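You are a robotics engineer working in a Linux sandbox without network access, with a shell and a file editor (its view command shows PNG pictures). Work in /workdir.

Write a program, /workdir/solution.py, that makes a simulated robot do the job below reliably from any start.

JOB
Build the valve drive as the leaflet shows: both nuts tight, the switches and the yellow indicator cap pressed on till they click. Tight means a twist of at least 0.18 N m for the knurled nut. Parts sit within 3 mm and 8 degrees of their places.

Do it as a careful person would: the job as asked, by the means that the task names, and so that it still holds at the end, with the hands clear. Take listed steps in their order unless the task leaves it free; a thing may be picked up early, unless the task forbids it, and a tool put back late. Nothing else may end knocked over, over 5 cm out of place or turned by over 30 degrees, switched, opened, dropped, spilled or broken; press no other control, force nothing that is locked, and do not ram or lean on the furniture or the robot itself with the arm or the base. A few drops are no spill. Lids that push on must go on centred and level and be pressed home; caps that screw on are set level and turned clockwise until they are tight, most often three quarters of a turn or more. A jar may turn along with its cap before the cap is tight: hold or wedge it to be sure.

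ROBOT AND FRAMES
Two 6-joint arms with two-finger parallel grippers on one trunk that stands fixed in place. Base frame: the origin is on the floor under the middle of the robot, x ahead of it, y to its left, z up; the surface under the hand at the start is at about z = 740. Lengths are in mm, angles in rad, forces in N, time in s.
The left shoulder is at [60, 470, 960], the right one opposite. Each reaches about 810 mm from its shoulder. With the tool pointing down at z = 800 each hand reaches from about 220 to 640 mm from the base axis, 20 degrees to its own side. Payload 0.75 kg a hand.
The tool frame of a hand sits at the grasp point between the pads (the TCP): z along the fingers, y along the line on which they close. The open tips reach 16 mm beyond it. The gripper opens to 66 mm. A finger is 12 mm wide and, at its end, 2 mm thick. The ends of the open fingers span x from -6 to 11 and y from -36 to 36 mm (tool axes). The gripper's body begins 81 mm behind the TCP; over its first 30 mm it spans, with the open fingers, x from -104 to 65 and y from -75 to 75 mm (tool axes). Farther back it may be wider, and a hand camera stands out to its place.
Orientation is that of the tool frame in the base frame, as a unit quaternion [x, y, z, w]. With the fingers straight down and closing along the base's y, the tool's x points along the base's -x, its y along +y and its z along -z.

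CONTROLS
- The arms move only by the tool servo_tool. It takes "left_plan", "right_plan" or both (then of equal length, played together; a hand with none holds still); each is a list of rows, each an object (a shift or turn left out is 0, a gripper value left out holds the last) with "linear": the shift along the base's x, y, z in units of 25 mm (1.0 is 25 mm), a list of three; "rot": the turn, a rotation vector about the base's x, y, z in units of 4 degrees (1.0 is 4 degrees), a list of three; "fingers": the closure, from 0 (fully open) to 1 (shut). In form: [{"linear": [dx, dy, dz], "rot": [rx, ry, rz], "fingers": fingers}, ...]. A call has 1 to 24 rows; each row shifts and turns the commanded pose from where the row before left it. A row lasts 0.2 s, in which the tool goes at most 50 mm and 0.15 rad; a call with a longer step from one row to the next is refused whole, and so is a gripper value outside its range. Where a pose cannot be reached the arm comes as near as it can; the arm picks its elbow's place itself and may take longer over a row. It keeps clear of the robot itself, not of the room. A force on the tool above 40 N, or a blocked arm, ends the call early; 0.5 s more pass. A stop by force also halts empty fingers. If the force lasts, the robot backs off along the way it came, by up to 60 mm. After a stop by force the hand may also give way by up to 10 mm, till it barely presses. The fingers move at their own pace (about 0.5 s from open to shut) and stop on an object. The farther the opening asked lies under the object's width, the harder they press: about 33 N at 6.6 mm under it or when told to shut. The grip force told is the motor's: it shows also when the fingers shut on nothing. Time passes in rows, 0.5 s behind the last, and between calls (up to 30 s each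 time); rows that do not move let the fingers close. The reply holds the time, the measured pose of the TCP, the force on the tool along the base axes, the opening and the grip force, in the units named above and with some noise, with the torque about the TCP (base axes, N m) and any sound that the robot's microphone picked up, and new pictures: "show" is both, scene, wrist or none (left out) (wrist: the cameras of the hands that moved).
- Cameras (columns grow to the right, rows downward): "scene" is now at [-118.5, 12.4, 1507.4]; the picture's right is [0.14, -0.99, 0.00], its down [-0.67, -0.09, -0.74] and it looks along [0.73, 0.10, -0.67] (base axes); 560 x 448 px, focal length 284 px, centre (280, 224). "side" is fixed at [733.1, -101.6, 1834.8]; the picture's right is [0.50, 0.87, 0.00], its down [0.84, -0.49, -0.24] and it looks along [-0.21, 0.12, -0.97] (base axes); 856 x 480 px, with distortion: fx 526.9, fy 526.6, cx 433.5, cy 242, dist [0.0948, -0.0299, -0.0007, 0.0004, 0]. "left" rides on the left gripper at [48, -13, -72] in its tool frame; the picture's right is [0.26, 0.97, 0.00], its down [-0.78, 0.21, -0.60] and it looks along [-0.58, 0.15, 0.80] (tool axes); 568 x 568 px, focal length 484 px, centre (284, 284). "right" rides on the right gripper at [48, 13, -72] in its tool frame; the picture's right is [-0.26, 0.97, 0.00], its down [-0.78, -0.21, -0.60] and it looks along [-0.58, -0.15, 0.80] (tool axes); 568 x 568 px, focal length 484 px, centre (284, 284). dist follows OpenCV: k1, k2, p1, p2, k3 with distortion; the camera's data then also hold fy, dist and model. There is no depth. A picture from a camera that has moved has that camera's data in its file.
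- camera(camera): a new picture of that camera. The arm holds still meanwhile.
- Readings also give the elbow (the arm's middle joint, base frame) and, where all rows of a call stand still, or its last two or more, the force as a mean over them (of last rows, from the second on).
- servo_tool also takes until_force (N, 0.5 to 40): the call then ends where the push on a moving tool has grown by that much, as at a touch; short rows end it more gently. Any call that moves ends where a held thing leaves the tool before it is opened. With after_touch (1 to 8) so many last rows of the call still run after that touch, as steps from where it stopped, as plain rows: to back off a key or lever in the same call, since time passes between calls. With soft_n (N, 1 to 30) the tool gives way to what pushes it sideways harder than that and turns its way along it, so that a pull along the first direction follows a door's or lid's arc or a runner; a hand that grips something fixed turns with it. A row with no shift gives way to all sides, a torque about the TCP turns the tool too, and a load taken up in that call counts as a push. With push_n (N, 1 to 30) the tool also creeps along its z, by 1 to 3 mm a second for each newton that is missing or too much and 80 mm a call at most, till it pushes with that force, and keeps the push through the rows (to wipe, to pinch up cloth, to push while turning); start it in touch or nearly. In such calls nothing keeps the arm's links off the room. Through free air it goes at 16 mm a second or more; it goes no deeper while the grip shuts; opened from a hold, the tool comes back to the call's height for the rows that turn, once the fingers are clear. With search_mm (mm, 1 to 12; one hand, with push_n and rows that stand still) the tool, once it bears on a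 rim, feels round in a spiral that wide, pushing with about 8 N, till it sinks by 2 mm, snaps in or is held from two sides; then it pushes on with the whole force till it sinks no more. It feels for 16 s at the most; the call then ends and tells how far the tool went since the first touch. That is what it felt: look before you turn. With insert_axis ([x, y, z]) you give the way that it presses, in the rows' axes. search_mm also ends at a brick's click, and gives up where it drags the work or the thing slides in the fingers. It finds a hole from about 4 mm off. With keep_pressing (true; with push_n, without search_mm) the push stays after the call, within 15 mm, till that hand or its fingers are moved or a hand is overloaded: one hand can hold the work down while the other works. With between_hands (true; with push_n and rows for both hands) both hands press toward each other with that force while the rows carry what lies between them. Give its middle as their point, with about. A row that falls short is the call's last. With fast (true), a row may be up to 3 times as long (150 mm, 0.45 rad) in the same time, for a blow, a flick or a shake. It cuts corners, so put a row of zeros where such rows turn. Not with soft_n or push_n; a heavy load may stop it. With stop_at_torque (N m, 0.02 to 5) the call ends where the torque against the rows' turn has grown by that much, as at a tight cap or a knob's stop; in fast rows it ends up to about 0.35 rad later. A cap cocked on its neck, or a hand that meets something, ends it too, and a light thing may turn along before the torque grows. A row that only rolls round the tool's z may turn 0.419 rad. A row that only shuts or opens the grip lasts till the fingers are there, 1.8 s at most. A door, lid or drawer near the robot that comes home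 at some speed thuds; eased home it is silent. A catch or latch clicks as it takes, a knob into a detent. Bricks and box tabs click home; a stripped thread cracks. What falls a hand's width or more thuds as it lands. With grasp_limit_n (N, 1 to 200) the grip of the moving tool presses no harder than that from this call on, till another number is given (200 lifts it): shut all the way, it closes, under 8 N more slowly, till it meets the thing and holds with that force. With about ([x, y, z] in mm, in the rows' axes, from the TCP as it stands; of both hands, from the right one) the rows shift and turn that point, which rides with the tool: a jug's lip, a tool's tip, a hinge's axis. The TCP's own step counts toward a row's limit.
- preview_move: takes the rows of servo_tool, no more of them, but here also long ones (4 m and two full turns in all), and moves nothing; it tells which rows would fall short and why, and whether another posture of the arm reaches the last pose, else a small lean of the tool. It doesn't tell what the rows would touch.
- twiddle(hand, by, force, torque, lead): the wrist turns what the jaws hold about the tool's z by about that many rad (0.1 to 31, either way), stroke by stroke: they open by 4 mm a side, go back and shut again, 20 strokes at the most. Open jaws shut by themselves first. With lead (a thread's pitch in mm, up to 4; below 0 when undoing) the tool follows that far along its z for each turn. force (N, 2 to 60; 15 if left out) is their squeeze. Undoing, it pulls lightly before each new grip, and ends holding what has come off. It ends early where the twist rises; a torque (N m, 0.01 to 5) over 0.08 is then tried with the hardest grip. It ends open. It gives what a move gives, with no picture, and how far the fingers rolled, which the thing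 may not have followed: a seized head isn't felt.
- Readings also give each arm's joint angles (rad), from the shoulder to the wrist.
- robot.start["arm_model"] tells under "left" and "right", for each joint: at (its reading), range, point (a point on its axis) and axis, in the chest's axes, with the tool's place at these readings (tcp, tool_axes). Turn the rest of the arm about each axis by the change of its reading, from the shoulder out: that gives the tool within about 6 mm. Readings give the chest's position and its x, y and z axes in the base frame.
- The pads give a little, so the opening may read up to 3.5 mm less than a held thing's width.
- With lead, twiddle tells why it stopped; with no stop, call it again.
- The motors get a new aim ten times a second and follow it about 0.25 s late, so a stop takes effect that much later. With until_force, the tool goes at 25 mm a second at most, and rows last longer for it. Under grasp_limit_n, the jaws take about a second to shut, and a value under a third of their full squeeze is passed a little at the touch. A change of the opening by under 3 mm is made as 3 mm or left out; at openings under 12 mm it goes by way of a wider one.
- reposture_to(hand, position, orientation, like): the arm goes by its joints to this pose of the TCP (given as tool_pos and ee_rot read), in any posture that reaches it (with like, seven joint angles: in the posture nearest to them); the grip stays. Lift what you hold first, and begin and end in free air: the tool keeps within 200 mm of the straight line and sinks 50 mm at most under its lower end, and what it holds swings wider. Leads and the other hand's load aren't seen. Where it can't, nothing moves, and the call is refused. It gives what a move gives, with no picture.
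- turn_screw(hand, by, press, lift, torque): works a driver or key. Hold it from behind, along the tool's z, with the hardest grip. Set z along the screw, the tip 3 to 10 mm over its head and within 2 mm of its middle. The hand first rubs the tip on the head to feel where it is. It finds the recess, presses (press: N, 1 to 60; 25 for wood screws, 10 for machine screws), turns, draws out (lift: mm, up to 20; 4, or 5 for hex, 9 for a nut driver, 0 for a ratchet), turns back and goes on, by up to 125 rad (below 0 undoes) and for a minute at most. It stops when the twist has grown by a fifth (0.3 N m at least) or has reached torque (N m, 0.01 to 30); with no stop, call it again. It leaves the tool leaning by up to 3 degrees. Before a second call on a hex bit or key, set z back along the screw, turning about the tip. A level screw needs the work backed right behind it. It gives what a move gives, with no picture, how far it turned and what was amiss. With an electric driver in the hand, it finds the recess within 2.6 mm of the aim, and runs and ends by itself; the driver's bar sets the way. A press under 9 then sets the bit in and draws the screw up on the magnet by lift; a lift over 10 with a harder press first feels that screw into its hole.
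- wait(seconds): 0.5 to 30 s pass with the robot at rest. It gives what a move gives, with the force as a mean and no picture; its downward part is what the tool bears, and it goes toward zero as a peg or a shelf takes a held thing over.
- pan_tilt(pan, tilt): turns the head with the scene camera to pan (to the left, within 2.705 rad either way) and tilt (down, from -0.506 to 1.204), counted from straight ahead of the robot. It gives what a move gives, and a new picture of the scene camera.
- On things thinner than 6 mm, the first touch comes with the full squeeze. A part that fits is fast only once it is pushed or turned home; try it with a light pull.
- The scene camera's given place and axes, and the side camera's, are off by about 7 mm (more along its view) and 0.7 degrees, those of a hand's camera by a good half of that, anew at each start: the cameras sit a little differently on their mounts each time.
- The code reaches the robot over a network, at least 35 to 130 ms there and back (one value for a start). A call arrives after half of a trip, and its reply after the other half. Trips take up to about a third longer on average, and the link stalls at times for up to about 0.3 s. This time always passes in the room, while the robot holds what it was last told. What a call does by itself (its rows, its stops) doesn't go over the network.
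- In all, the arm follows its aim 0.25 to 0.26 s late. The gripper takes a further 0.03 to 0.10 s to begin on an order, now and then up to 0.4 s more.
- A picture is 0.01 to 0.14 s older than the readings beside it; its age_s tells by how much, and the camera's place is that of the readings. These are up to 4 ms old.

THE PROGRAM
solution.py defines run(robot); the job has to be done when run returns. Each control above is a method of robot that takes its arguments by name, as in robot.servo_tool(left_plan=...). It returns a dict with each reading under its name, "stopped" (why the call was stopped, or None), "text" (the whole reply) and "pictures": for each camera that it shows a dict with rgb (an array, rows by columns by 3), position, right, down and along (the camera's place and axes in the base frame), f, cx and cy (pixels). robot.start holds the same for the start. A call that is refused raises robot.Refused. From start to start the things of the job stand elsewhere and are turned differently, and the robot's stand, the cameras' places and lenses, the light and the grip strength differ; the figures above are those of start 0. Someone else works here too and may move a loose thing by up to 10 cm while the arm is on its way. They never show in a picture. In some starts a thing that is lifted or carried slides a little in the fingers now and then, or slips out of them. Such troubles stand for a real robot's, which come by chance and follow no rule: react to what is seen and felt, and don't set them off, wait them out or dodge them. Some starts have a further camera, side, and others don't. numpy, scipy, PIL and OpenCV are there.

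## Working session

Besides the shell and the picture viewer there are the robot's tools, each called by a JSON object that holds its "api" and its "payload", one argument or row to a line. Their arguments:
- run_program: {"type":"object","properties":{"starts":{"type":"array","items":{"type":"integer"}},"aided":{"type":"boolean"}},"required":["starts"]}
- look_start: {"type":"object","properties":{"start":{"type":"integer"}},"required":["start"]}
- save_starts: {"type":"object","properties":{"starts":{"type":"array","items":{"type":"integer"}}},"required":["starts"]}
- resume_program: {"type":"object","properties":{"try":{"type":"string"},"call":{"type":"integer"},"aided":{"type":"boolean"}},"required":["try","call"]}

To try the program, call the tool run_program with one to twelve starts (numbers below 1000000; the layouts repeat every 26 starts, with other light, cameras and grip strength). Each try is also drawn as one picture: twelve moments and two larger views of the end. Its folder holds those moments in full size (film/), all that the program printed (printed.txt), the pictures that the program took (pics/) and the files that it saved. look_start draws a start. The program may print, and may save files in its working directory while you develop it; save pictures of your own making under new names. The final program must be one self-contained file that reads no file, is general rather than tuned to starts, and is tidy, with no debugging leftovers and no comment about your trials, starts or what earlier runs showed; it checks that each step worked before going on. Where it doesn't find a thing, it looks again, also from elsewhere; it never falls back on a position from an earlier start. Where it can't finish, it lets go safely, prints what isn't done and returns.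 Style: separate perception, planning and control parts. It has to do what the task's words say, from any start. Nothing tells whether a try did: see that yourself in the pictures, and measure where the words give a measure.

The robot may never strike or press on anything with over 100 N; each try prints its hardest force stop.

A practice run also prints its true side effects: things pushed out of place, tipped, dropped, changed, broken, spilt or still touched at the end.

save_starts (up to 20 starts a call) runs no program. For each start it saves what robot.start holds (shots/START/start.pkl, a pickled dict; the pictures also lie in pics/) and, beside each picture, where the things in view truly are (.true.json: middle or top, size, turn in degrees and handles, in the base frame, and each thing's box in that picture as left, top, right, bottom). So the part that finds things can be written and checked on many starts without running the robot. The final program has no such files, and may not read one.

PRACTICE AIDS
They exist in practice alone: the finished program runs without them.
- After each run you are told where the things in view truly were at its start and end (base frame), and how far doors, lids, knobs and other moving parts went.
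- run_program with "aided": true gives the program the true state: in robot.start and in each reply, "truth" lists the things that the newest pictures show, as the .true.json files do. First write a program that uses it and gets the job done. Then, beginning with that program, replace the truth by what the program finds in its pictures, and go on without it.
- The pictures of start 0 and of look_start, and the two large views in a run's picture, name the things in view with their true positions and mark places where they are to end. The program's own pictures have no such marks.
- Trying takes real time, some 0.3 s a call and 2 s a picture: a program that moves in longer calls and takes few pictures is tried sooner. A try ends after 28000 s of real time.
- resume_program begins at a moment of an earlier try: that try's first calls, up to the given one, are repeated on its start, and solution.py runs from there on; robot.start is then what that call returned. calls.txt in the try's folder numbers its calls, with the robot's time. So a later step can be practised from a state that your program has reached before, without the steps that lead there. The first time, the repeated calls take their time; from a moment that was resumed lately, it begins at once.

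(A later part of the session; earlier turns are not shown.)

{"api": "run_program", "payload": {
  "starts": [32,70,77,63,69,56,57,60,27,48,49,39],
  "aided": true
}}

```text
start 32: the program ran to its end; ended at 1223 s after 769 calls; force stops 0; side effects: none; picture: runs/026_start32/film.png
truly, at the start (base frame, mm): valve drive casting middle [555.0, -16.0, 788.0], turned 134.0 degrees; drive motor middle [606.0, 186.0, 759.0], turned -10.0 degrees; small gear middle [499.0, 336.0, 752.0], turned -76.0 degrees; medium gear middle [570.0, 346.0, 752.0], turned -57.0 degrees; large gear middle [582.0, 283.0, 752.0], turned 163.0 degrees; output wheel middle [630.0, 412.0, 774.0], turned 80.0 degrees; top plate middle [614.0, -422.0, 757.0], turned 89.0 degrees; spacer sleeve middle [525.0, 267.0, 771.0], turned 107.0 degrees; switch cam middle [534.0, -363.0, 749.0], turned -52.0 degrees; spacer sleeve middle [593.0, 234.0, 771.0], turned 22.0 degrees; switch cam middle [684.0, -249.0, 744.0], turned -17.0 degrees; knurled nut middle [495.0, -210.0, 752.0], turned -90.0 degrees; limit switch middle [482.0, -405.0, 751.0], turned 176.0 degrees; knurled nut middle [601.0, -202.0, 752.0], turned 53.0 degrees; limit switch middle [542.0, -292.0, 751.0], turned 170.0 degrees; indicator cap middle [555.0, -454.0, 747.0], turned 65.0 degrees
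truly, at the end (base frame, mm): valve drive casting middle [554.0, -15.0, 788.0], turned 134.0 degrees; drive motor middle [592.0, -55.0, 778.0], turned 49.0 degrees; small gear middle [577.0, -39.0, 793.0], turned 92.0 degrees; medium gear middle [561.0, -22.0, 800.0], turned -19.0 degrees; large gear middle [542.0, -3.0, 807.0], turned 106.0 degrees; output wheel middle [521.0, 19.0, 817.0], turned 43.0 degrees; top plate middle [554.0, -14.0, 822.0], turned 134.0 degrees; spacer sleeve middle [488.0, 54.0, 790.0], turned 50.0 degrees; switch cam middle [523.0, 21.0, 825.0], turned 133.0 degrees; spacer sleeve middle [621.0, -84.0, 790.0], turned 51.0 degrees; switch cam middle [523.0, 21.0, 834.0], turned 133.0 degrees; knurled nut middle [487.0, 54.0, 828.0], turned -160.0 degrees; limit switch middle [556.0, 7.0, 831.0], turned 134.0 degrees; knurled nut middle [621.0, -84.0, 828.0], turned -8.0 degrees; limit switch middle [533.0, -15.0, 831.0], turned 134.0 degrees; indicator cap middle [521.0, 19.0, 850.0], turned 132.0 degrees
fitted 15 setbacks 2 1223s cpu 92 MB 240

start 70: the program ran to its end; ended at 337 s after 243 calls; force stops 0; side effects: none; picture: runs/026_start70/film.png
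truly, at the start (base frame, mm): valve drive casting middle [577.0, 10.0, 788.0], turned 14.0 degrees; drive motor middle [480.0, 406.0, 754.0], turned 35.0 degrees; small gear middle [668.0, 399.0, 747.0], turned 17.0 degrees; medium gear middle [479.0, 157.0, 752.0], turned -97.0 degrees; large gear middle [557.0, 280.0, 752.0], turned -176.0 degrees; output wheel middle [674.0, 205.0, 774.0], turned -176.0 degrees; top plate middle [618.0, -442.0, 756.0], turned -83.0 degrees; spacer sleeve middle [623.0, 158.0, 771.0], turned 90.0 degrees; switch cam middle [528.0, -280.0, 749.0], turned -15.0 degrees; spacer sleeve middle [609.0, 324.0, 771.0], turned 77.0 degrees; switch cam middle [573.0, -272.0, 749.0], turned 34.0 degrees; knurled nut middle [496.0, -405.0, 752.0], turned -117.0 degrees; limit switch middle [438.0, -420.0, 746.0], turned 73.0 degrees; knurled nut middle [476.0, -262.0, 752.0], turned 43.0 degrees; limit switch middle [494.0, -368.0, 751.0], turned -91.0 degrees; indicator cap middle [530.0, -342.0, 752.0], turned -106.0 degrees
truly, at the end (base frame, mm): valve drive casting middle [577.0, 10.0, 788.0], turned 14.0 degrees; drive motor middle [523.0, -2.0, 778.0], turned -151.0 degrees; small gear middle [544.0, 3.0, 793.0], turned -30.0 degrees; medium gear middle [567.0, 8.0, 800.0], turned 170.0 degrees; large gear middle [594.0, 15.0, 807.0], turned 96.0 degrees; output wheel middle [623.0, 22.0, 817.0], turned 135.0 degrees; top plate middle [618.0, -442.0, 756.0], turned -83.0 degrees; spacer sleeve middle [484.0, -12.0, 790.0], turned 78.0 degrees; switch cam middle [528.0, -280.0, 749.0], turned -15.0 degrees; spacer sleeve middle [671.0, 32.0, 790.0], turned -32.0 degrees; switch cam middle [573.0, -272.0, 749.0], turned 34.0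 degrees; knurled nut middle [496.0, -405.0, 752.0], turned -117.0 degrees; limit switch middle [438.0, -420.0, 746.0], turned 73.0 degrees; knurled nut middle [476.0, -262.0, 752.0], turned 43.0 degrees; limit switch middle [494.0, -368.0, 751.0], turned -91.0 degrees; indicator cap middle [530.0, -342.0, 752.0], turned -106.0 degrees
fitted 6 setbacks 6 337s cpu 41 MB 229 ^
RuntimeError: setbacks

start 77: the program ran to its end; ended at 1156 s after 684 calls; force stops 0; side effects: none; picture: runs/026_start77/film.png
truly, at the start (base frame, mm): valve drive casting middle [494.0, 187.0, 788.0], turned -91.0 degrees; drive motor middle [612.0, 613.0, 754.0], turned 68.0 degrees; small gear middle [395.0, 389.0, 747.0], turned -41.0 degrees; medium gear middle [522.0, 373.0, 752.0], turned -19.0 degrees; large gear middle [493.0, 456.0, 752.0], turned -105.0 degrees; output wheel middle [581.0, 380.0, 779.0], turned -90.0 degrees; top plate middle [634.0, -169.0, 756.0], turned -59.0 degrees; spacer sleeve middle [438.0, 495.0, 771.0], turned -174.0 degrees; switch cam middle [540.0, -8.0, 749.0], turned -179.0 degrees; spacer sleeve middle [566.0, 454.0, 771.0], turned 163.0 degrees; switch cam middle [541.0, -188.0, 749.0], turned -60.0 degrees; knurled nut middle [588.0, 3.0, 752.0], turned 160.0 degrees; limit switch middle [452.0, -255.0, 746.0], turned -31.0 degrees; knurled nut middle [447.0, -116.0, 752.0], turned 170.0 degrees; limit switch middle [429.0, -5.0, 751.0], turned 73.0 degrees; indicator cap middle [515.0, -254.0, 747.0], turned 163.0 degrees
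truly, at the end (base frame, mm): valve drive casting middle [494.0, 187.0, 788.0], turned -91.0 degrees; drive motor middle [495.0, 241.0, 778.0], turned -23.0 degrees; small gear middle [494.0, 221.0, 793.0], turned 28.0 degrees; medium gear middle [494.0, 197.0, 800.0], turned -100.0 degrees; large gear middle [494.0, 170.0, 807.0], turned -54.0 degrees; output wheel middle [494.0, 140.0, 817.0], turned 180.0 degrees; top plate middle [494.0, 187.0, 822.0], turned -91.0 degrees; spacer sleeve middle [493.0, 90.0, 790.0], turned -104.0 degrees; switch cam middle [492.0, 140.0, 825.0], turned -91.0 degrees; spacer sleeve middle [496.0, 282.0, 790.0], turned 72.0 degrees; switch cam middle [492.0, 140.0, 834.0], turned -91.0 degrees; knurled nut middle [495.0, 283.0, 828.0], turned 64.0 degrees; limit switch middle [510.0, 173.0, 831.0], turned -91.0 degrees; knurled nut middle [493.0, 91.0, 828.0], turned 91.0 degrees; limit switch middle [478.0, 173.0, 831.0], turned 89.0 degrees; indicator cap middle [494.0, 140.0, 850.0], turned 89.0 degrees
fitted 15 setbacks 4 1156s cpu 103 MB 249

start 63: the program ran to its end; ended at 613 s after 435 calls; force stops 0; side effects: none; picture: runs/026_start63/film.png
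truly, at the start (base frame, mm): valve drive casting middle [455.0, 82.0, 788.0], turned 17.0 degrees; drive motor middle [500.0, 365.0, 759.0], turned 36.0 degrees; small gear middle [496.0, 296.0, 752.0], turned -26.0 degrees; medium gear middle [589.0, 344.0, 752.0], turned 87.0 degrees; large gear middle [426.0, 464.0, 747.0], turned -53.0 degrees; output wheel middle [597.0, 271.0, 779.0], turned -154.0 degrees; top plate middle [600.0, -209.0, 760.0], turned 113.0 degrees; spacer sleeve middle [441.0, 341.0, 771.0], turned 134.0 degrees; switch cam middle [505.0, -282.0, 749.0], turned 87.0 degrees; spacer sleeve middle [505.0, 223.0, 771.0], turned -130.0 degrees; switch cam middle [440.0, -150.0, 749.0], turned -120.0 degrees; knurled nut middle [592.0, -385.0, 747.0], turned 61.0 degrees; limit switch middle [440.0, -267.0, 754.0], turned -90.0 degrees; knurled nut middle [381.0, -214.0, 747.0], turned 76.0 degrees; limit switch middle [501.0, -400.0, 746.0], turned 39.0 degrees; indicator cap middle [432.0, -392.0, 747.0], turned 165.0 degrees
truly, at the end (base frame, mm): valve drive casting middle [451.0, 88.0, 788.0], turned 13.0 degrees; drive motor middle [398.0, 76.0, 778.0], turned 49.0 degrees; small gear middle [418.0, 80.0, 793.0], turned -27.0 degrees; medium gear middle [441.0, 86.0, 800.0], turned 110.0 degrees; large gear middle [468.0, 92.0, 807.0], turned -170.0 degrees; output wheel middle [497.0, 99.0, 817.0], turned -110.0 degrees; top plate middle [452.0, 87.0, 824.0], turned 13.0 degrees; spacer sleeve middle [545.0, 111.0, 790.0], turned 98.0 degrees; switch cam middle [417.0, -119.0, 772.0], turned 46.0 degrees; spacer sleeve middle [358.0, 67.0, 790.0], turned -120.0 degrees; switch cam middle [433.0, -100.0, 778.0], turned -77.0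 degrees; knurled nut middle [592.0, -385.0, 747.0], turned 61.0 degrees; limit switch middle [375.0, -46.0, 799.0], turned -129.0 degrees; knurled nut middle [358.0, 66.0, 835.0], turned 41.0 degrees; limit switch middle [501.0, -400.0, 746.0], turned 39.0 degrees; indicator cap middle [432.0, -395.0, 747.0], turned 167.0 degrees
fitted 8 setbacks 7 613s cpu 67 MB 232 ^
RuntimeError: setbacks

start 69: the program ran to its end; ended at 1038 s after 653 calls; force stops 0; side effects: none; picture: runs/026_start69/film.png
truly, at the start (base frame, mm): valve drive casting middle [497.0, 11.0, 788.0], turned -13.0 degrees; drive motor middle [590.0, 461.0, 754.0], turned -116.0 degrees; small gear middle [548.0, 381.0, 752.0], turned 5.0 degrees; medium gear middle [445.0, 223.0, 752.0], turned -94.0 degrees; large gear middle [513.0, 274.0, 752.0], turned -94.0 degrees; output wheel middle [639.0, 343.0, 774.0], turned 4.0 degrees; top plate middle [577.0, -250.0, 761.0], turned -90.0 degrees; spacer sleeve middle [558.0, 271.0, 771.0], turned -70.0 degrees; switch cam middle [467.0, -400.0, 744.0], turned 113.0 degrees; spacer sleeve middle [495.0, 352.0, 771.0], turned 120.0 degrees; switch cam middle [506.0, -316.0, 749.0], turned 179.0 degrees; knurled nut middle [397.0, -226.0, 747.0], turned -67.0 degrees; limit switch middle [442.0, -148.0, 751.0], turned 172.0 degrees; knurled nut middle [424.0, -335.0, 753.0], turned -139.0 degrees; limit switch middle [506.0, -403.0, 746.0], turned -107.0 degrees; indicator cap middle [634.0, -291.0, 747.0], turned -154.0 degrees
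truly, at the end (base frame, mm): valve drive casting middle [499.0, 11.0, 788.0], turned -12.0 degrees; drive motor middle [445.0, 23.0, 778.0], turned -138.0 degrees; small gear middle [466.0, 18.0, 793.0], turned -170.0 degrees; medium gear middle [489.0, 13.0, 800.0], turned -6.0 degrees; large gear middle [516.0, 8.0, 807.0], turned -145.0 degrees; output wheel middle [545.0, 1.0, 817.0], turned -78.0 degrees; top plate middle [500.0, 12.0, 822.0], turned -12.0 degrees; spacer sleeve middle [405.0, 32.0, 790.0], turned -82.0 degrees; switch cam middle [544.0, -1.0, 825.0], turned -14.0 degrees; spacer sleeve middle [593.0, -9.0, 790.0], turned 44.0 degrees; switch cam middle [544.0, -1.0, 834.0], turned -13.0 degrees; knurled nut middle [405.0, 32.0, 828.0], turned -27.0 degrees; limit switch middle [510.0, -7.0, 831.0], turned 168.0 degrees; knurled nut middle [593.0, -9.0, 828.0], turned 160.0 degrees; limit switch middle [517.0, 24.0, 831.0], turned 168.0 degrees; indicator cap middle [545.0, 1.0, 850.0], turned 168.0 degrees
fitted 15 setbacks 0 1038s cpu 75 MB 242

start 56: the program ran to its end; ended at 1298 s after 817 calls; force stops 2, the hardest at 40 N; side effects: none; picture: runs/026_start56/film.png
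truly, at the start (base frame, mm): valve drive casting middle [540.0, -11.0, 788.0], turned 14.0 degrees; drive motor middle [633.0, 415.0, 754.0], turned -20.0 degrees; small gear middle [670.0, 172.0, 747.0], turned -6.0 degrees; medium gear middle [476.0, 208.0, 752.0], turned 133.0 degrees; large gear middle [448.0, 413.0, 747.0], turned -145.0 degrees; output wheel middle [582.0, 201.0, 779.0], turned -157.0 degrees; top plate middle [650.0, -417.0, 758.0], turned -112.0 degrees; spacer sleeve middle [528.0, 298.0, 771.0], turned 151.0 degrees; switch cam middle [518.0, -240.0, 749.0], turned 46.0 degrees; spacer sleeve middle [573.0, 337.0, 771.0], turned 157.0 degrees; switch cam middle [578.0, -321.0, 749.0], turned -128.0 degrees; knurled nut middle [622.0, -247.0, 752.0], turned 119.0 degrees; limit switch middle [515.0, -444.0, 746.0], turned -69.0 degrees; knurled nut middle [472.0, -388.0, 753.0], turned -101.0 degrees; limit switch middle [514.0, -370.0, 751.0], turned -40.0 degrees; indicator cap middle [692.0, -259.0, 747.0], turned -3.0 degrees
truly, at the end (base frame, mm): valve drive casting middle [539.0, -11.0, 788.0], turned 14.0 degrees; drive motor middle [485.0, -24.0, 778.0], turned 70.0 degrees; small gear middle [506.0, -19.0, 793.0], turned -19.0 degrees; medium gear middle [529.0, -13.0, 800.0], turned 54.0 degrees; large gear middle [556.0, -7.0, 807.0], turned 117.0 degrees; output wheel middle [585.0, 0.0, 817.0], turned 114.0 degrees; top plate middle [540.0, -12.0, 822.0], turned 14.0 degrees; spacer sleeve middle [446.0, -34.0, 790.0], turned 109.0 degrees; switch cam middle [585.0, -2.0, 825.0], turned 9.0 degrees; spacer sleeve middle [633.0, 11.0, 790.0], turned 40.0 degrees; switch cam middle [585.0, -2.0, 834.0], turned 12.0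 degrees; knurled nut middle [446.0, -34.0, 828.0], turned 122.0 degrees; limit switch middle [549.0, 7.0, 831.0], turned 13.0 degrees; knurled nut middle [633.0, 12.0, 828.0], turned 93.0 degrees; limit switch middle [557.0, -24.0, 831.0], turned 14.0 degrees; indicator cap middle [585.0, 0.0, 850.0], turned 14.0 degrees
fitted 15 setbacks 4 1298s cpu 94 MB 242

start 57: the program ran to its end; ended at 1154 s after 727 calls; force stops 0; side effects: none; picture: runs/026_start57/film.png
truly, at the start (base frame, mm): valve drive casting middle [519.0, 61.0, 788.0], turned -7.0 degrees; drive motor middle [449.0, 564.0, 754.0], turned 171.0 degrees; small gear middle [578.0, 503.0, 752.0], turned 26.0 degrees; medium gear middle [505.0, 548.0, 747.0], turned 6.0 degrees; large gear middle [539.0, 359.0, 752.0], turned 165.0 degrees; output wheel middle [633.0, 368.0, 774.0], turned -120.0 degrees; top plate middle [612.0, -197.0, 759.0], turned 72.0 degrees; spacer sleeve middle [523.0, 442.0, 771.0], turned 42.0 degrees; switch cam middle [535.0, -102.0, 749.0], turned 115.0 degrees; spacer sleeve middle [502.0, 503.0, 771.0], turned 82.0 degrees; switch cam middle [469.0, -303.0, 744.0], turned 125.0 degrees; knurled nut middle [518.0, -51.0, 752.0], turned -26.0 degrees; limit switch middle [397.0, -284.0, 746.0], turned -92.0 degrees; knurled nut middle [465.0, -111.0, 752.0], turned -94.0 degrees; limit switch middle [395.0, -211.0, 746.0], turned -104.0 degrees; indicator cap middle [473.0, -156.0, 752.0], turned -73.0 degrees
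truly, at the end (base frame, mm): valve drive casting middle [520.0, 57.0, 788.0], turned -13.0 degrees; drive motor middle [466.0, 70.0, 778.0], turned 158.0 degrees; small gear middle [487.0, 65.0, 793.0], turned -137.0 degrees; medium gear middle [510.0, 59.0, 800.0], turned 83.0 degrees; large gear middle [536.0, 53.0, 807.0], turned -129.0 degrees; output wheel middle [565.0, 46.0, 817.0], turned 149.0 degrees; top plate middle [520.0, 57.0, 822.0], turned -13.0 degrees; spacer sleeve middle [426.0, 79.0, 790.0], turned 29.0 degrees; switch cam middle [565.0, 44.0, 825.0], turned -14.0 degrees; spacer sleeve middle [614.0, 35.0, 790.0], turned -58.0 degrees; switch cam middle [565.0, 44.0, 834.0], turned -13.0 degrees; knurled nut middle [426.0, 79.0, 828.0], turned -93.0 degrees; limit switch middle [537.0, 70.0, 831.0], turned 167.0 degrees; knurled nut middle [613.0, 35.0, 828.0], turned -114.0 degrees; limit switch middle [530.0, 39.0, 831.0], turned 167.0 degrees; indicator cap middle [565.0, 46.0, 850.0], turned -12.0 degrees
fitted 15 setbacks 5 1154s cpu 80 MB 240

start 60: the program ran to its end; ended at 1166 s after 664 calls; force stops 4, the hardest at 40 N; side effects: none; picture: runs/026_start60/film.png
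truly, at the start (base frame, mm): valve drive casting middle [507.0, 130.0, 788.0], turned 165.0 degrees; drive motor middle [519.0, 448.0, 759.0], turned 150.0 degrees; small gear middle [542.0, 558.0, 747.0], turned -144.0 degrees; medium gear middle [459.0, 496.0, 752.0], turned -115.0 degrees; large gear middle [457.0, 404.0, 752.0], turned -32.0 degrees; output wheel middle [520.0, 297.0, 779.0], turned -9.0 degrees; top plate middle [631.0, -126.0, 756.0], turned 4.0 degrees; spacer sleeve middle [633.0, 493.0, 766.0], turned 145.0 degrees; switch cam middle [517.0, -172.0, 749.0], turned 23.0 degrees; spacer sleeve middle [570.0, 400.0, 771.0], turned -19.0 degrees; switch cam middle [449.0, -193.0, 749.0], turned -101.0 degrees; knurled nut middle [476.0, -42.0, 753.0], turned -102.0 degrees; limit switch middle [469.0, -295.0, 746.0], turned -150.0 degrees; knurled nut middle [576.0, -198.0, 752.0], turned 62.0 degrees; limit switch middle [398.0, -270.0, 746.0], turned 70.0 degrees; indicator cap middle [576.0, -50.0, 752.0], turned 132.0 degrees
truly, at the end (base frame, mm): valve drive casting middle [516.0, 98.0, 788.0], turned 151.0 degrees; drive motor middle [564.0, 72.0, 778.0], turned 80.0 degrees; small gear middle [546.0, 82.0, 793.0], turned 163.0 degrees; medium gear middle [525.0, 94.0, 800.0], turned 87.0 degrees; large gear middle [501.0, 106.0, 807.0], turned 163.0 degrees; output wheel middle [475.0, 121.0, 817.0], turned -159.0 degrees; top plate middle [516.0, 99.0, 822.0], turned 151.0 degrees; spacer sleeve middle [432.0, 145.0, 790.0], turned 73.0 degrees; switch cam middle [517.0, -172.0, 749.0], turned 23.0 degrees; spacer sleeve middle [601.0, 52.0, 790.0], turned -88.0 degrees; switch cam middle [449.0, -193.0, 749.0], turned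 -101.0 degrees; knurled nut middle [601.0, 52.0, 828.0], turned -76.0 degrees; limit switch middle [511.0, 120.0, 831.0], turned 151.0 degrees; knurled nut middle [432.0, 144.0, 828.0], turned 9.0 degrees; limit switch middle [398.0, -270.0, 746.0], turned 70.0 degrees; indicator cap middle [576.0, -50.0, 752.0], turned 131.0 degrees
fitted 11 setbacks 9 1166s cpu 92 MB 239 ^
RuntimeError: setbacks

start 27: the program ran to its end; ended at 1071 s after 626 calls; force stops 1, the hardest at 40 N; side effects: none; picture: runs/026_start27/film.png
truly, at the start (base frame, mm): valve drive casting middle [474.0, 53.0, 788.0], turned 180.0 degrees; drive motor middle [399.0, 437.0, 754.0], turned -135.0 degrees; small gear middle [431.0, 228.0, 752.0], turned 175.0 degrees; medium gear middle [576.0, 314.0, 752.0], turned -19.0 degrees; large gear middle [498.0, 300.0, 752.0], turned 35.0 degrees; output wheel middle [554.0, 205.0, 779.0], turned -2.0 degrees; top plate middle [577.0, -250.0, 761.0], turned -90.0 degrees; spacer sleeve middle [523.0, 465.0, 766.0], turned -158.0 degrees; switch cam middle [555.0, -402.0, 744.0], turned -101.0 degrees; spacer sleeve middle [492.0, 409.0, 771.0], turned 42.0 degrees; switch cam middle [395.0, -145.0, 744.0], turned 6.0 degrees; knurled nut middle [445.0, -160.0, 752.0], turned -90.0 degrees; limit switch middle [633.0, -315.0, 746.0], turned -91.0 degrees; knurled nut middle [457.0, -351.0, 752.0], turned 155.0 degrees; limit switch middle [430.0, -260.0, 751.0], turned 73.0 degrees; indicator cap middle [518.0, -229.0, 752.0], turned -16.0 degrees
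truly, at the end (base frame, mm): valve drive casting middle [485.0, 55.0, 788.0], turned -177.0 degrees; drive motor middle [539.0, 59.0, 778.0], turned -67.0 degrees; small gear middle [519.0, 57.0, 793.0], turned -8.0 degrees; medium gear middle [495.0, 56.0, 800.0], turned 141.0 degrees; large gear middle [468.0, 55.0, 807.0], turned 105.0 degrees; output wheel middle [438.0, 53.0, 817.0], turned -145.0 degrees; top plate middle [484.0, 55.0, 822.0], turned -177.0 degrees; spacer sleeve middle [389.0, 50.0, 790.0], turned 41.0 degrees; switch cam middle [437.0, 55.0, 825.0], turned -178.0 degrees; spacer sleeve middle [580.0, 61.0, 790.0], turned -34.0 degrees; switch cam middle [438.0, 55.0, 834.0], turned -176.0 degrees; knurled nut middle [581.0, 61.0, 828.0], turned 179.0 degrees; limit switch middle [471.0, 38.0, 831.0], turned -176.0 degrees; knurled nut middle [389.0, 50.0, 828.0], turned 64.0 degrees; limit switch middle [469.0, 70.0, 831.0], turned -177.0 degrees; indicator cap middle [438.0, 53.0, 850.0], turned 3.0 degrees
fitted 15 setbacks 0 1071s cpu 73 MB 240

start 48: the program ran to its end; ended at 1015 s after 640 calls; force stops 0; side effects: none; picture: runs/026_start48/film.png
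truly, at the start (base frame, mm): valve drive casting middle [516.0, -49.0, 788.0], turned 20.0 degrees; drive motor middle [464.0, 246.0, 759.0], turned 122.0 degrees; small gear middle [602.0, 254.0, 752.0], turned 87.0 degrees; medium gear middle [512.0, 187.0, 752.0], turned 65.0 degrees; large gear middle [549.0, 403.0, 747.0], turned 158.0 degrees; output wheel middle [452.0, 412.0, 774.0], turned 96.0 degrees; top plate middle [611.0, -350.0, 760.0], turned 90.0 degrees; spacer sleeve middle [610.0, 412.0, 766.0], turned -120.0 degrees; switch cam middle [489.0, -355.0, 749.0], turned 106.0 degrees; spacer sleeve middle [556.0, 299.0, 771.0], turned -71.0 degrees; switch cam middle [446.0, -190.0, 744.0], turned -32.0 degrees; knurled nut middle [618.0, -212.0, 752.0], turned 109.0 degrees; limit switch middle [447.0, -247.0, 746.0], turned 94.0 degrees; knurled nut middle [683.0, -320.0, 747.0], turned 95.0 degrees; limit switch middle [556.0, -453.0, 746.0], turned -121.0 degrees; indicator cap middle [521.0, -308.0, 752.0], turned -14.0 degrees
truly, at the end (base frame, mm): valve drive casting middle [516.0, -48.0, 788.0], turned 19.0 degrees; drive motor middle [463.0, -66.0, 778.0], turned 62.0 degrees; small gear middle [483.0, -59.0, 793.0], turned 21.0 degrees; medium gear middle [506.0, -51.0, 800.0], turned 15.0 degrees; large gear middle [531.0, -42.0, 807.0], turned 176.0 degrees; output wheel middle [560.0, -33.0, 817.0], turned -15.0 degrees; top plate middle [515.0, -48.0, 822.0], turned 19.0 degrees; spacer sleeve middle [607.0, -16.0, 790.0], turned 102.0 degrees; switch cam middle [560.0, -35.0, 825.0], turned 18.0 degrees; spacer sleeve middle [425.0, -81.0, 790.0], turned -151.0 degrees; switch cam middle [560.0, -35.0, 834.0], turned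 18.0 degrees; knurled nut middle [425.0, -80.0, 828.0], turned 113.0 degrees; limit switch middle [534.0, -59.0, 831.0], turned -160.0 degrees; knurled nut middle [606.0, -16.0, 828.0], turned 123.0 degrees; limit switch middle [523.0, -29.0, 831.0], turned -161.0 degrees; indicator cap middle [560.0, -33.0, 850.0], turned 20.0 degrees
fitted 15 setbacks 2 1015s cpu 74 MB 238

start 49: the program ran to its end; ended at 1116 s after 657 calls; force stops 1, the hardest at 40 N; side effects: none; picture: runs/026_start49/film.png
truly, at the start (base frame, mm): valve drive casting middle [441.0, 109.0, 788.0], turned -13.0 degrees; drive motor middle [422.0, 495.0, 754.0], turned -108.0 degrees; small gear middle [407.0, 346.0, 752.0], turned -86.0 degrees; medium gear middle [515.0, 388.0, 752.0], turned 162.0 degrees; large gear middle [512.0, 316.0, 752.0], turned -169.0 degrees; output wheel middle [550.0, 510.0, 774.0], turned 25.0 degrees; top plate middle [527.0, -200.0, 761.0], turned -90.0 degrees; spacer sleeve middle [486.0, 445.0, 771.0], turned -78.0 degrees; switch cam middle [347.0, -170.0, 744.0], turned -169.0 degrees; spacer sleeve middle [447.0, 422.0, 771.0], turned 50.0 degrees; switch cam middle [417.0, -238.0, 749.0], turned -81.0 degrees; knurled nut middle [427.0, -286.0, 752.0], turned 163.0 degrees; limit switch middle [478.0, -98.0, 751.0], turned -18.0 degrees; knurled nut middle [391.0, -136.0, 752.0], turned 22.0 degrees; limit switch middle [528.0, -349.0, 746.0], turned -169.0 degrees; indicator cap middle [583.0, -175.0, 747.0], turned 0.0 degrees
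truly, at the end (base frame, mm): valve drive casting middle [441.0, 109.0, 788.0], turned -13.0 degrees; drive motor middle [388.0, 122.0, 778.0], turned -121.0 degrees; small gear middle [408.0, 117.0, 793.0], turned -109.0 degrees; medium gear middle [432.0, 111.0, 800.0], turned 70.0 degrees; large gear middle [458.0, 105.0, 807.0], turned 67.0 degrees; output wheel middle [487.0, 99.0, 817.0], turned 34.0 degrees; top plate middle [441.0, 109.0, 822.0], turned -13.0 degrees; spacer sleeve middle [534.0, 88.0, 790.0], turned -135.0 degrees; switch cam middle [487.0, 97.0, 825.0], turned -13.0 degrees; spacer sleeve middle [348.0, 131.0, 790.0], turned 37.0 degrees; switch cam middle [487.0, 97.0, 834.0], turned -11.0 degrees; knurled nut middle [535.0, 88.0, 828.0], turned -136.0 degrees; limit switch middle [451.0, 90.0, 831.0], turned 167.0 degrees; knurled nut middle [348.0, 131.0, 828.0], turned -28.0 degrees; limit switch middle [458.0, 121.0, 831.0], turned 167.0 degrees; indicator cap middle [487.0, 99.0, 850.0], turned 167.0 degrees
fitted 15 setbacks 0 1116s cpu 81 MB 245

start 39: the program ran to its end; ended at 1170 s after 711 calls; force stops 1, the hardest at 40 N; side effects: none; picture: runs/026_start39/film.png
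truly, at the start (base frame, mm): valve drive casting middle [553.0, 128.0, 788.0], turned 106.0 degrees; drive motor middle [578.0, 497.0, 759.0], turned 80.0 degrees; small gear middle [437.0, 457.0, 752.0], turned -99.0 degrees; medium gear middle [512.0, 379.0, 752.0], turned 59.0 degrees; large gear middle [529.0, 441.0, 752.0], turned 86.0 degrees; output wheel middle [494.0, 559.0, 774.0], turned -109.0 degrees; top plate middle [555.0, -88.0, 761.0], turned 0.0 degrees; spacer sleeve middle [506.0, 497.0, 771.0], turned 62.0 degrees; switch cam middle [564.0, -44.0, 749.0], turned -109.0 degrees; spacer sleeve middle [632.0, 411.0, 766.0], turned -152.0 degrees; switch cam middle [503.0, -150.0, 749.0], turned -90.0 degrees; knurled nut middle [394.0, -78.0, 747.0], turned -73.0 degrees; limit switch middle [422.0, -284.0, 746.0], turned 12.0 degrees; knurled nut middle [400.0, -174.0, 749.0], turned 70.0 degrees; limit switch middle [529.0, -299.0, 746.0], turned -129.0 degrees; indicator cap middle [635.0, -143.0, 747.0], turned -6.0 degrees
truly, at the end (base frame, mm): valve drive casting middle [554.0, 129.0, 788.0], turned 107.0 degrees; drive motor middle [570.0, 77.0, 778.0], turned -3.0 degrees; small gear middle [564.0, 97.0, 793.0], turned 9.0 degrees; medium gear middle [557.0, 120.0, 800.0], turned 163.0 degrees; large gear middle [549.0, 146.0, 807.0], turned 178.0 degrees; output wheel middle [540.0, 175.0, 817.0], turned 108.0 degrees; top plate middle [554.0, 130.0, 822.0], turned 107.0 degrees; spacer sleeve middle [526.0, 221.0, 790.0], turned -46.0 degrees; switch cam middle [542.0, 175.0, 825.0], turned 108.0 degrees; spacer sleeve middle [583.0, 37.0, 790.0], turned 135.0 degrees; switch cam middle [542.0, 175.0, 834.0], turned 107.0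 degrees; knurled nut middle [583.0, 38.0, 828.0], turned -121.0 degrees; limit switch middle [565.0, 148.0, 831.0], turned 107.0 degrees; knurled nut middle [526.0, 221.0, 828.0], turned -132.0 degrees; limit switch middle [535.0, 139.0, 831.0], turned 106.0 degrees; indicator cap middle [540.0, 175.0, 850.0], turned -73.0 degrees
fitted 15 setbacks 1 1170s cpu 83 MB 246
```

```bash
cd /workdir; ls runs | tail -14; wc -l src/*; for s in 70 63 60; do echo "=== $s"; grep -n "SETBACK\|^==\| ==" runs/026_start$s/notes.txt | head -60; done
```

```text
025_start51
025_start7
026_start27
026_start32
026_start39
026_start48
026_start49
026_start56
026_start57
026_start60
026_start63
026_start69
026_start70
026_start77
      0 src/__pycache__
    248 src/s10_geometry.py
    212 src/s20_models.py
    135 src/s22_job.py
     82 src/s25_kinematics.py
    279 src/s30_tracking.py
     91 src/s35_calibration.py
    119 src/s38_room.py
     59 src/s40_finding.py
    285 src/s42_spotting.py
    372 src/s45_planning.py
    259 src/s50_arm.py
    274 src/s55_eyes.py
    208 src/s60_handling.py
    188 src/s65_fastening.py
    106 src/s70_building.py
   2917 total
=== 70
8:41 60s == motor
10:43 63s SETBACK the motor is not where it was
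25:67 98s == white gear
42:89 129s == yellow gear
59:109 156s == red gear
76:130 185s == output wheel
92:150 209s == sleeve
108:169 232s == sleeve
127:192 264s SETBACK the sleeve is not in its place
130:198 270s SETBACK the sleeve is not in its place
133:214 294s SETBACK the sleeve is not in its place
136:230 318s SETBACK the sleeve is not in its place
139:240 332s SETBACK the sleeve is not in its place
=== 63
8:40 60s == motor
22:60 87s == white gear
39:81 114s == yellow gear
55:101 140s == red gear
71:121 167s == output wheel
87:141 194s == sleeve
103:159 219s == sleeve
119:179 245s == top plate
123:188 262s SETBACK the fingers did not get round the top plate
127:192 270s SETBACK the top plate cannot be gripped as planned
147:225 320s == nut
152:234 335s SETBACK the fingers did not get round the nut
205:286 413s SETBACK the nut is not on its post
274:347 494s SETBACK the nut is not in its place
343:410 578s SETBACK the nut is not in its place
355:427 601s SETBACK the nut slipped out of the fingers
=== 60
8:48 75s == motor
23:72 105s == white gear
40:94 133s == yellow gear
60:120 169s == red gear
77:142 197s == output wheel
95:163 227s == sleeve
112:187 258s == sleeve
129:211 288s == top plate
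151:251 348s == nut
154:253 352s SETBACK the nut cannot be gripped as planned
253:465 753s == nut
257:475 771s SETBACK the fingers did not get round the nut
303:600 1046s == switch
306:605 1055s SETBACK the switch cannot be gripped as planned
310:609 1065s SETBACK the switch cannot be gripped as planned
327:634 1104s == switch
328:636 1111s SETBACK no hand can bring the switch to its seat
333:647 1127s SETBACK the fingers did not get round the switch
337:651 1136s SETBACK the switch cannot be gripped as planned
339:655 1146s SETBACK no hand can bring the switch to its seat
343:661 1158s SETBACK the switch cannot be gripped as plannedwc: src/__pycache__: Is a directory
```

```bash
cd /workdir; sed -n 90,145p runs/026_start70/notes.txt | cut -c1-260; cat src/s70_building.py
```

```text
150 209s casting 0 True 0.84 46.32 [-0.2  0.1  0.1 -0.   0.   0. ]
150 209s seen 0.87 [ 0.1 -0.1  0.1  0.1  0.3  0. ]
150 209s == sleeve
150 209s transfer left True lean 20.48 [625.2 156.9 770.9]
152 211s look [ 0.6  0.3 -0.6  0.3 -0.2  0. ] 0.82
155 215s closed 16.90 18 [ 0.3 -0.9 -0.4 -0.5 -0.5  0.1]
157 217s in hand 0.55 [ 0.5  0.8  0.  -0.9  0.6  0.3] 16.90
159 219s in hand 0.67 [ 0.5  0.8  0.1 -0.9  0.6  0.3] 16.90
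159 219s casting 0 True 0.82 138.56 [-0.7 -0.8 -0.1 -0.   0.1 -0. ]
160 222s lower 77.00 [-2.6 -0.7 74.9  0.1 -0.1 -0.2] [ 1.9 -2.3  3.7] 
161 222s in hand 0.70 [ 0.5  0.8  0.  -0.9  0.6  0.3] 16.90
161 222s casting 0 True 0.78 110.55 [ 0.1  0.  -0.  -0.   0.  -0. ]
162 223s aim 0 [-0.6 -0.5 74.2 -0.1 -0.  -0.2]
163 224s lower 64.00 [ 1.  -0.2 64.9 -0.1 -0.3  0. ] [ 1.8 -3.   4.2] 
164 226s lower 56.00 [ 0.5 -0.2 55.8 -0.1  0.   0.2] [ 2.3 -1.7  3.6] 
165 228s lower -2.00 [ 1.2 -0.3 -1.   0.1 -0.2  0.1] [ 1.1 -0.9  7.1] 
169 232s casting 0 True 0.79 123.50 [ 0.2  0.2  0.1  0.  -0.1  0.1]
169 232s seen 0.80 [ 0.3  0.1 -0.7 -0.4 -0.3  0. ]
169 232s == sleeve
169 232s transfer left True lean 52.63 [611.2 323.4 769.6]
171 237s look [ 0.7 -0.2  0.3  0.1  0.4  0. ] 0.76
176 243s closed 16.50 18 [ 1.1  0.7  1.   0.1 -0.3  0.6]
178 244s in hand 0.77 [-0.3  0.6  1.6 -0.3  0.4  0.5] 16.50
180 249s in hand 0.74 [ 0.1  0.4  1.2 -0.2  0.9  0.2] 16.50
180 249s casting 0 False 0.00 0.00 [0. 0. 0. 0. 0. 0.]
180 249s casting 8 False 0.00 0.00 [0. 0. 0. 0. 0. 0.]
181 251s lower 77.00 [-3.9  1.7 75.7  0.7  0.4 -0.3] [ 0.5 -0.6  3.2] 
182 251s in hand 0.76 [-0.3  0.4  1.3 -0.2  0.1  0.3] 16.50
182 251s casting 0 False 0.00 0.00 [0. 0. 0. 0. 0. 0.]
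182 251s casting 8 False 0.00 0.00 [0. 0. 0. 0. 0. 0.]
184 253s aim 0 [-1.7  0.2 75.2 -0.3 -0.4 -0.1]
185 254s lower 64.00 [ 0.2 -0.1 69.6 -0.2 -0.4 -0. ] [-13.1   7.9   2.6] 
186 256s helped [-1.6  4.  56.4  1.2 -0.  -0.2] [ 4.7 -3.7  6.7]
187 258s lower -2.00 [ 0.7 -0.2  1.9 -0.1 -0.1 -0.2] [-9.8  4.6  4.7] 
190 262s casting 0 False 0.58 5.56 [ 1.2  0.1  1.1 -0.1 -0.2  0.1]
190 262s seen 0.82 [ 2.4 -2.6 -1.5 -0.7 -0.4  0. ]
192 264s casting 4 True 0.78 251.21 [ 0.3 -1.  -0.1 -0.2 -0.1 -0.1]
192 264s SETBACK the sleeve is not in its place
194 266s casting 4 True 0.77 271.46 [ 0.5  0.  -0.1 -0.1 -0.1  0. ]
198 270s casting 4 True 0.81 273.82 [ 0.   0.  -0.2 -0.1 -0.1  0. ]
198 270s SETBACK the sleeve is not in its place
200 271s casting 4 True 0.79 277.37 [-0.2 -0.  -0.2 -0.1 -0.1  0. ]
214 294s casting 4 True 0.82 280.21 [ 0.3 -0.4 -0.2 -0.1 -0.1  0.1]
214 294s SETBACK the sleeve is not in its place
216 295s casting 4 True 0.77 272.48 [-0.  -0.2  0.1 -0.1 -0.1  0. ]
230 318s casting 4 True 0.82 288.02 [ 0.2 -0.1 -0.3 -0.  -0.1  0. ]
230 318s SETBACK the sleeve is not in its place
232 319s casting 4 True 0.78 288.17 [ 0.5  0.1 -0.1 -0.  -0.1  0. ]
240 332s casting 4 True 0.81 308.35 [ 1.3 -0.8 -0.7 -0.1 -0.2 -0.1]
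240 332s SETBACK the sleeve is not in its place
242 333s casting 4 True 0.80 319.67 [ 0.3 -0.  -0.2 -0.  -0.1 -0. ]
242 333s Traceback (most recent call last):
  File "/workdir/dev/full.py", line 44, in go
    if step not in B.room.fitted: B.carry_out(step)
                                  ~~~~~~~~~~~^^^^^^
  File "/workdir/src/s70_building.py", line 74, in carry_out
from s65_fastening import *  # LINK

# =====================================================================================
# The job, step by step
# =====================================================================================

MOST_MOVES = 16          # for one step of the leaflet


class Builder:
    def __init__(self, robot):
        self.room = Room(Calibration())
        self.planner = Planner(self.room)
        self.arms = both_arms(robot, self.planner)
        self.eyes = Eyes(robot, self.arms, self.planner)
        self.handler, self.fastener = Handler(self.eyes), Fastener(self.eyes)

    def candidates(self, step):
        """The parts that could serve for the step, the nearest to its seat first."""
        room, kind = self.room, step.kind
        if kind in room.lost or not room.of_kind(kind):
            self.eyes.find(kind)
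        if not room.of_kind(kind):
            raise Setback("the %s was not found" % kind.name)
        return sorted(room.of_kind(kind), key=lambda part: norm(room.on_casting(part.pose)[:3, 3] - step.seat[:3, 3]))

    def bring(self, step, parts):
        """Move one of the parts onto the step's seat, or to where a better grasp can be had."""
        for part in parts:
            transfer = self.planner.transfer(part, self.room.calibration.casting() @ step.rest)
            if transfer:
                break
        else:
            self.handler.drag(parts[0])
            return
        log("transfer", transfer.hand, transfer.seated, "lean", angle_between((part.pose @ transfer.grasp)[:3, 2], -Z) / DEG, part.middle)  # LINK
        arm = self.handler.pick(part, transfer)
        if not transfer.seated:
            self.handler.set_down(arm, [transfer.goal])
            return
        self.handler.put_on(arm, step)
        if part.kind in PRESSED:
            self.fastener.press_held(arm)
        self.handler.release(arm, RELEASE_GAP)
        part.pose = self.room.calibration.casting() @ (step.seat if part.fast else step.rest)

    def advance(self, step):
        """Make the next move of a step; True once the step is seen to be done."""
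        room, parts = self.room, self.candidates(step)
        part, place = parts[0], room.on_casting(parts[0].pose)
        if not part.threaded:
            if not step.holds(place):
                self.bring(step, parts)
                return False
            if not self.eyes.check_on_casting(part, step):
                raise Setback("the %s is not in its place" % part.kind.name)
        if part.kind is NUT and not part.fast:
            self.fastener.tighten(step, part)
        elif part.kind in PRESSED and not part.fast:
            self.fastener.press(step, part)
        else:
            room.fit(step, part)
        return step in room.fitted

    def carry_out(self, step):
        reason, upset = "the %s does not stay in its place" % step.kind.name, False
        log("==", step.kind.name)  # LINK
        for _ in range(MOST_MOVES):
            try:
                self.handler.free_hands()
                if upset:
                    upset = False
                    self.eyes.relocate_casting()
                if self.advance(step):
                    return
            except Setback as setback:
                reason, upset = str(setback), True
                log("SETBACK", reason)  # LINK
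        raise Setback(reason)

    def withdraw(self):
        """Leave both hands empty and clear of the work."""
        for _ in range(3):
            try:
                self.handler.free_hands()
                for arm in self.arms.values():
                    self.eyes.park(arm)
                return
            except Setback as setback:
                print("While withdrawing:", setback)

    def build(self):
        try:
            self.eyes.survey()
            for step in STEPS:
                self.carry_out(step)
        except Setback as setback:
            print("Stopped:", setback)
        finally:
            self.withdraw()
        undone = [step.kind.name for step in STEPS if step not in self.room.fitted]
        print("Not done: " + ", ".join(undone) if undone else "The valve drive is built.")


def run(robot):
    Builder(robot).build()
```

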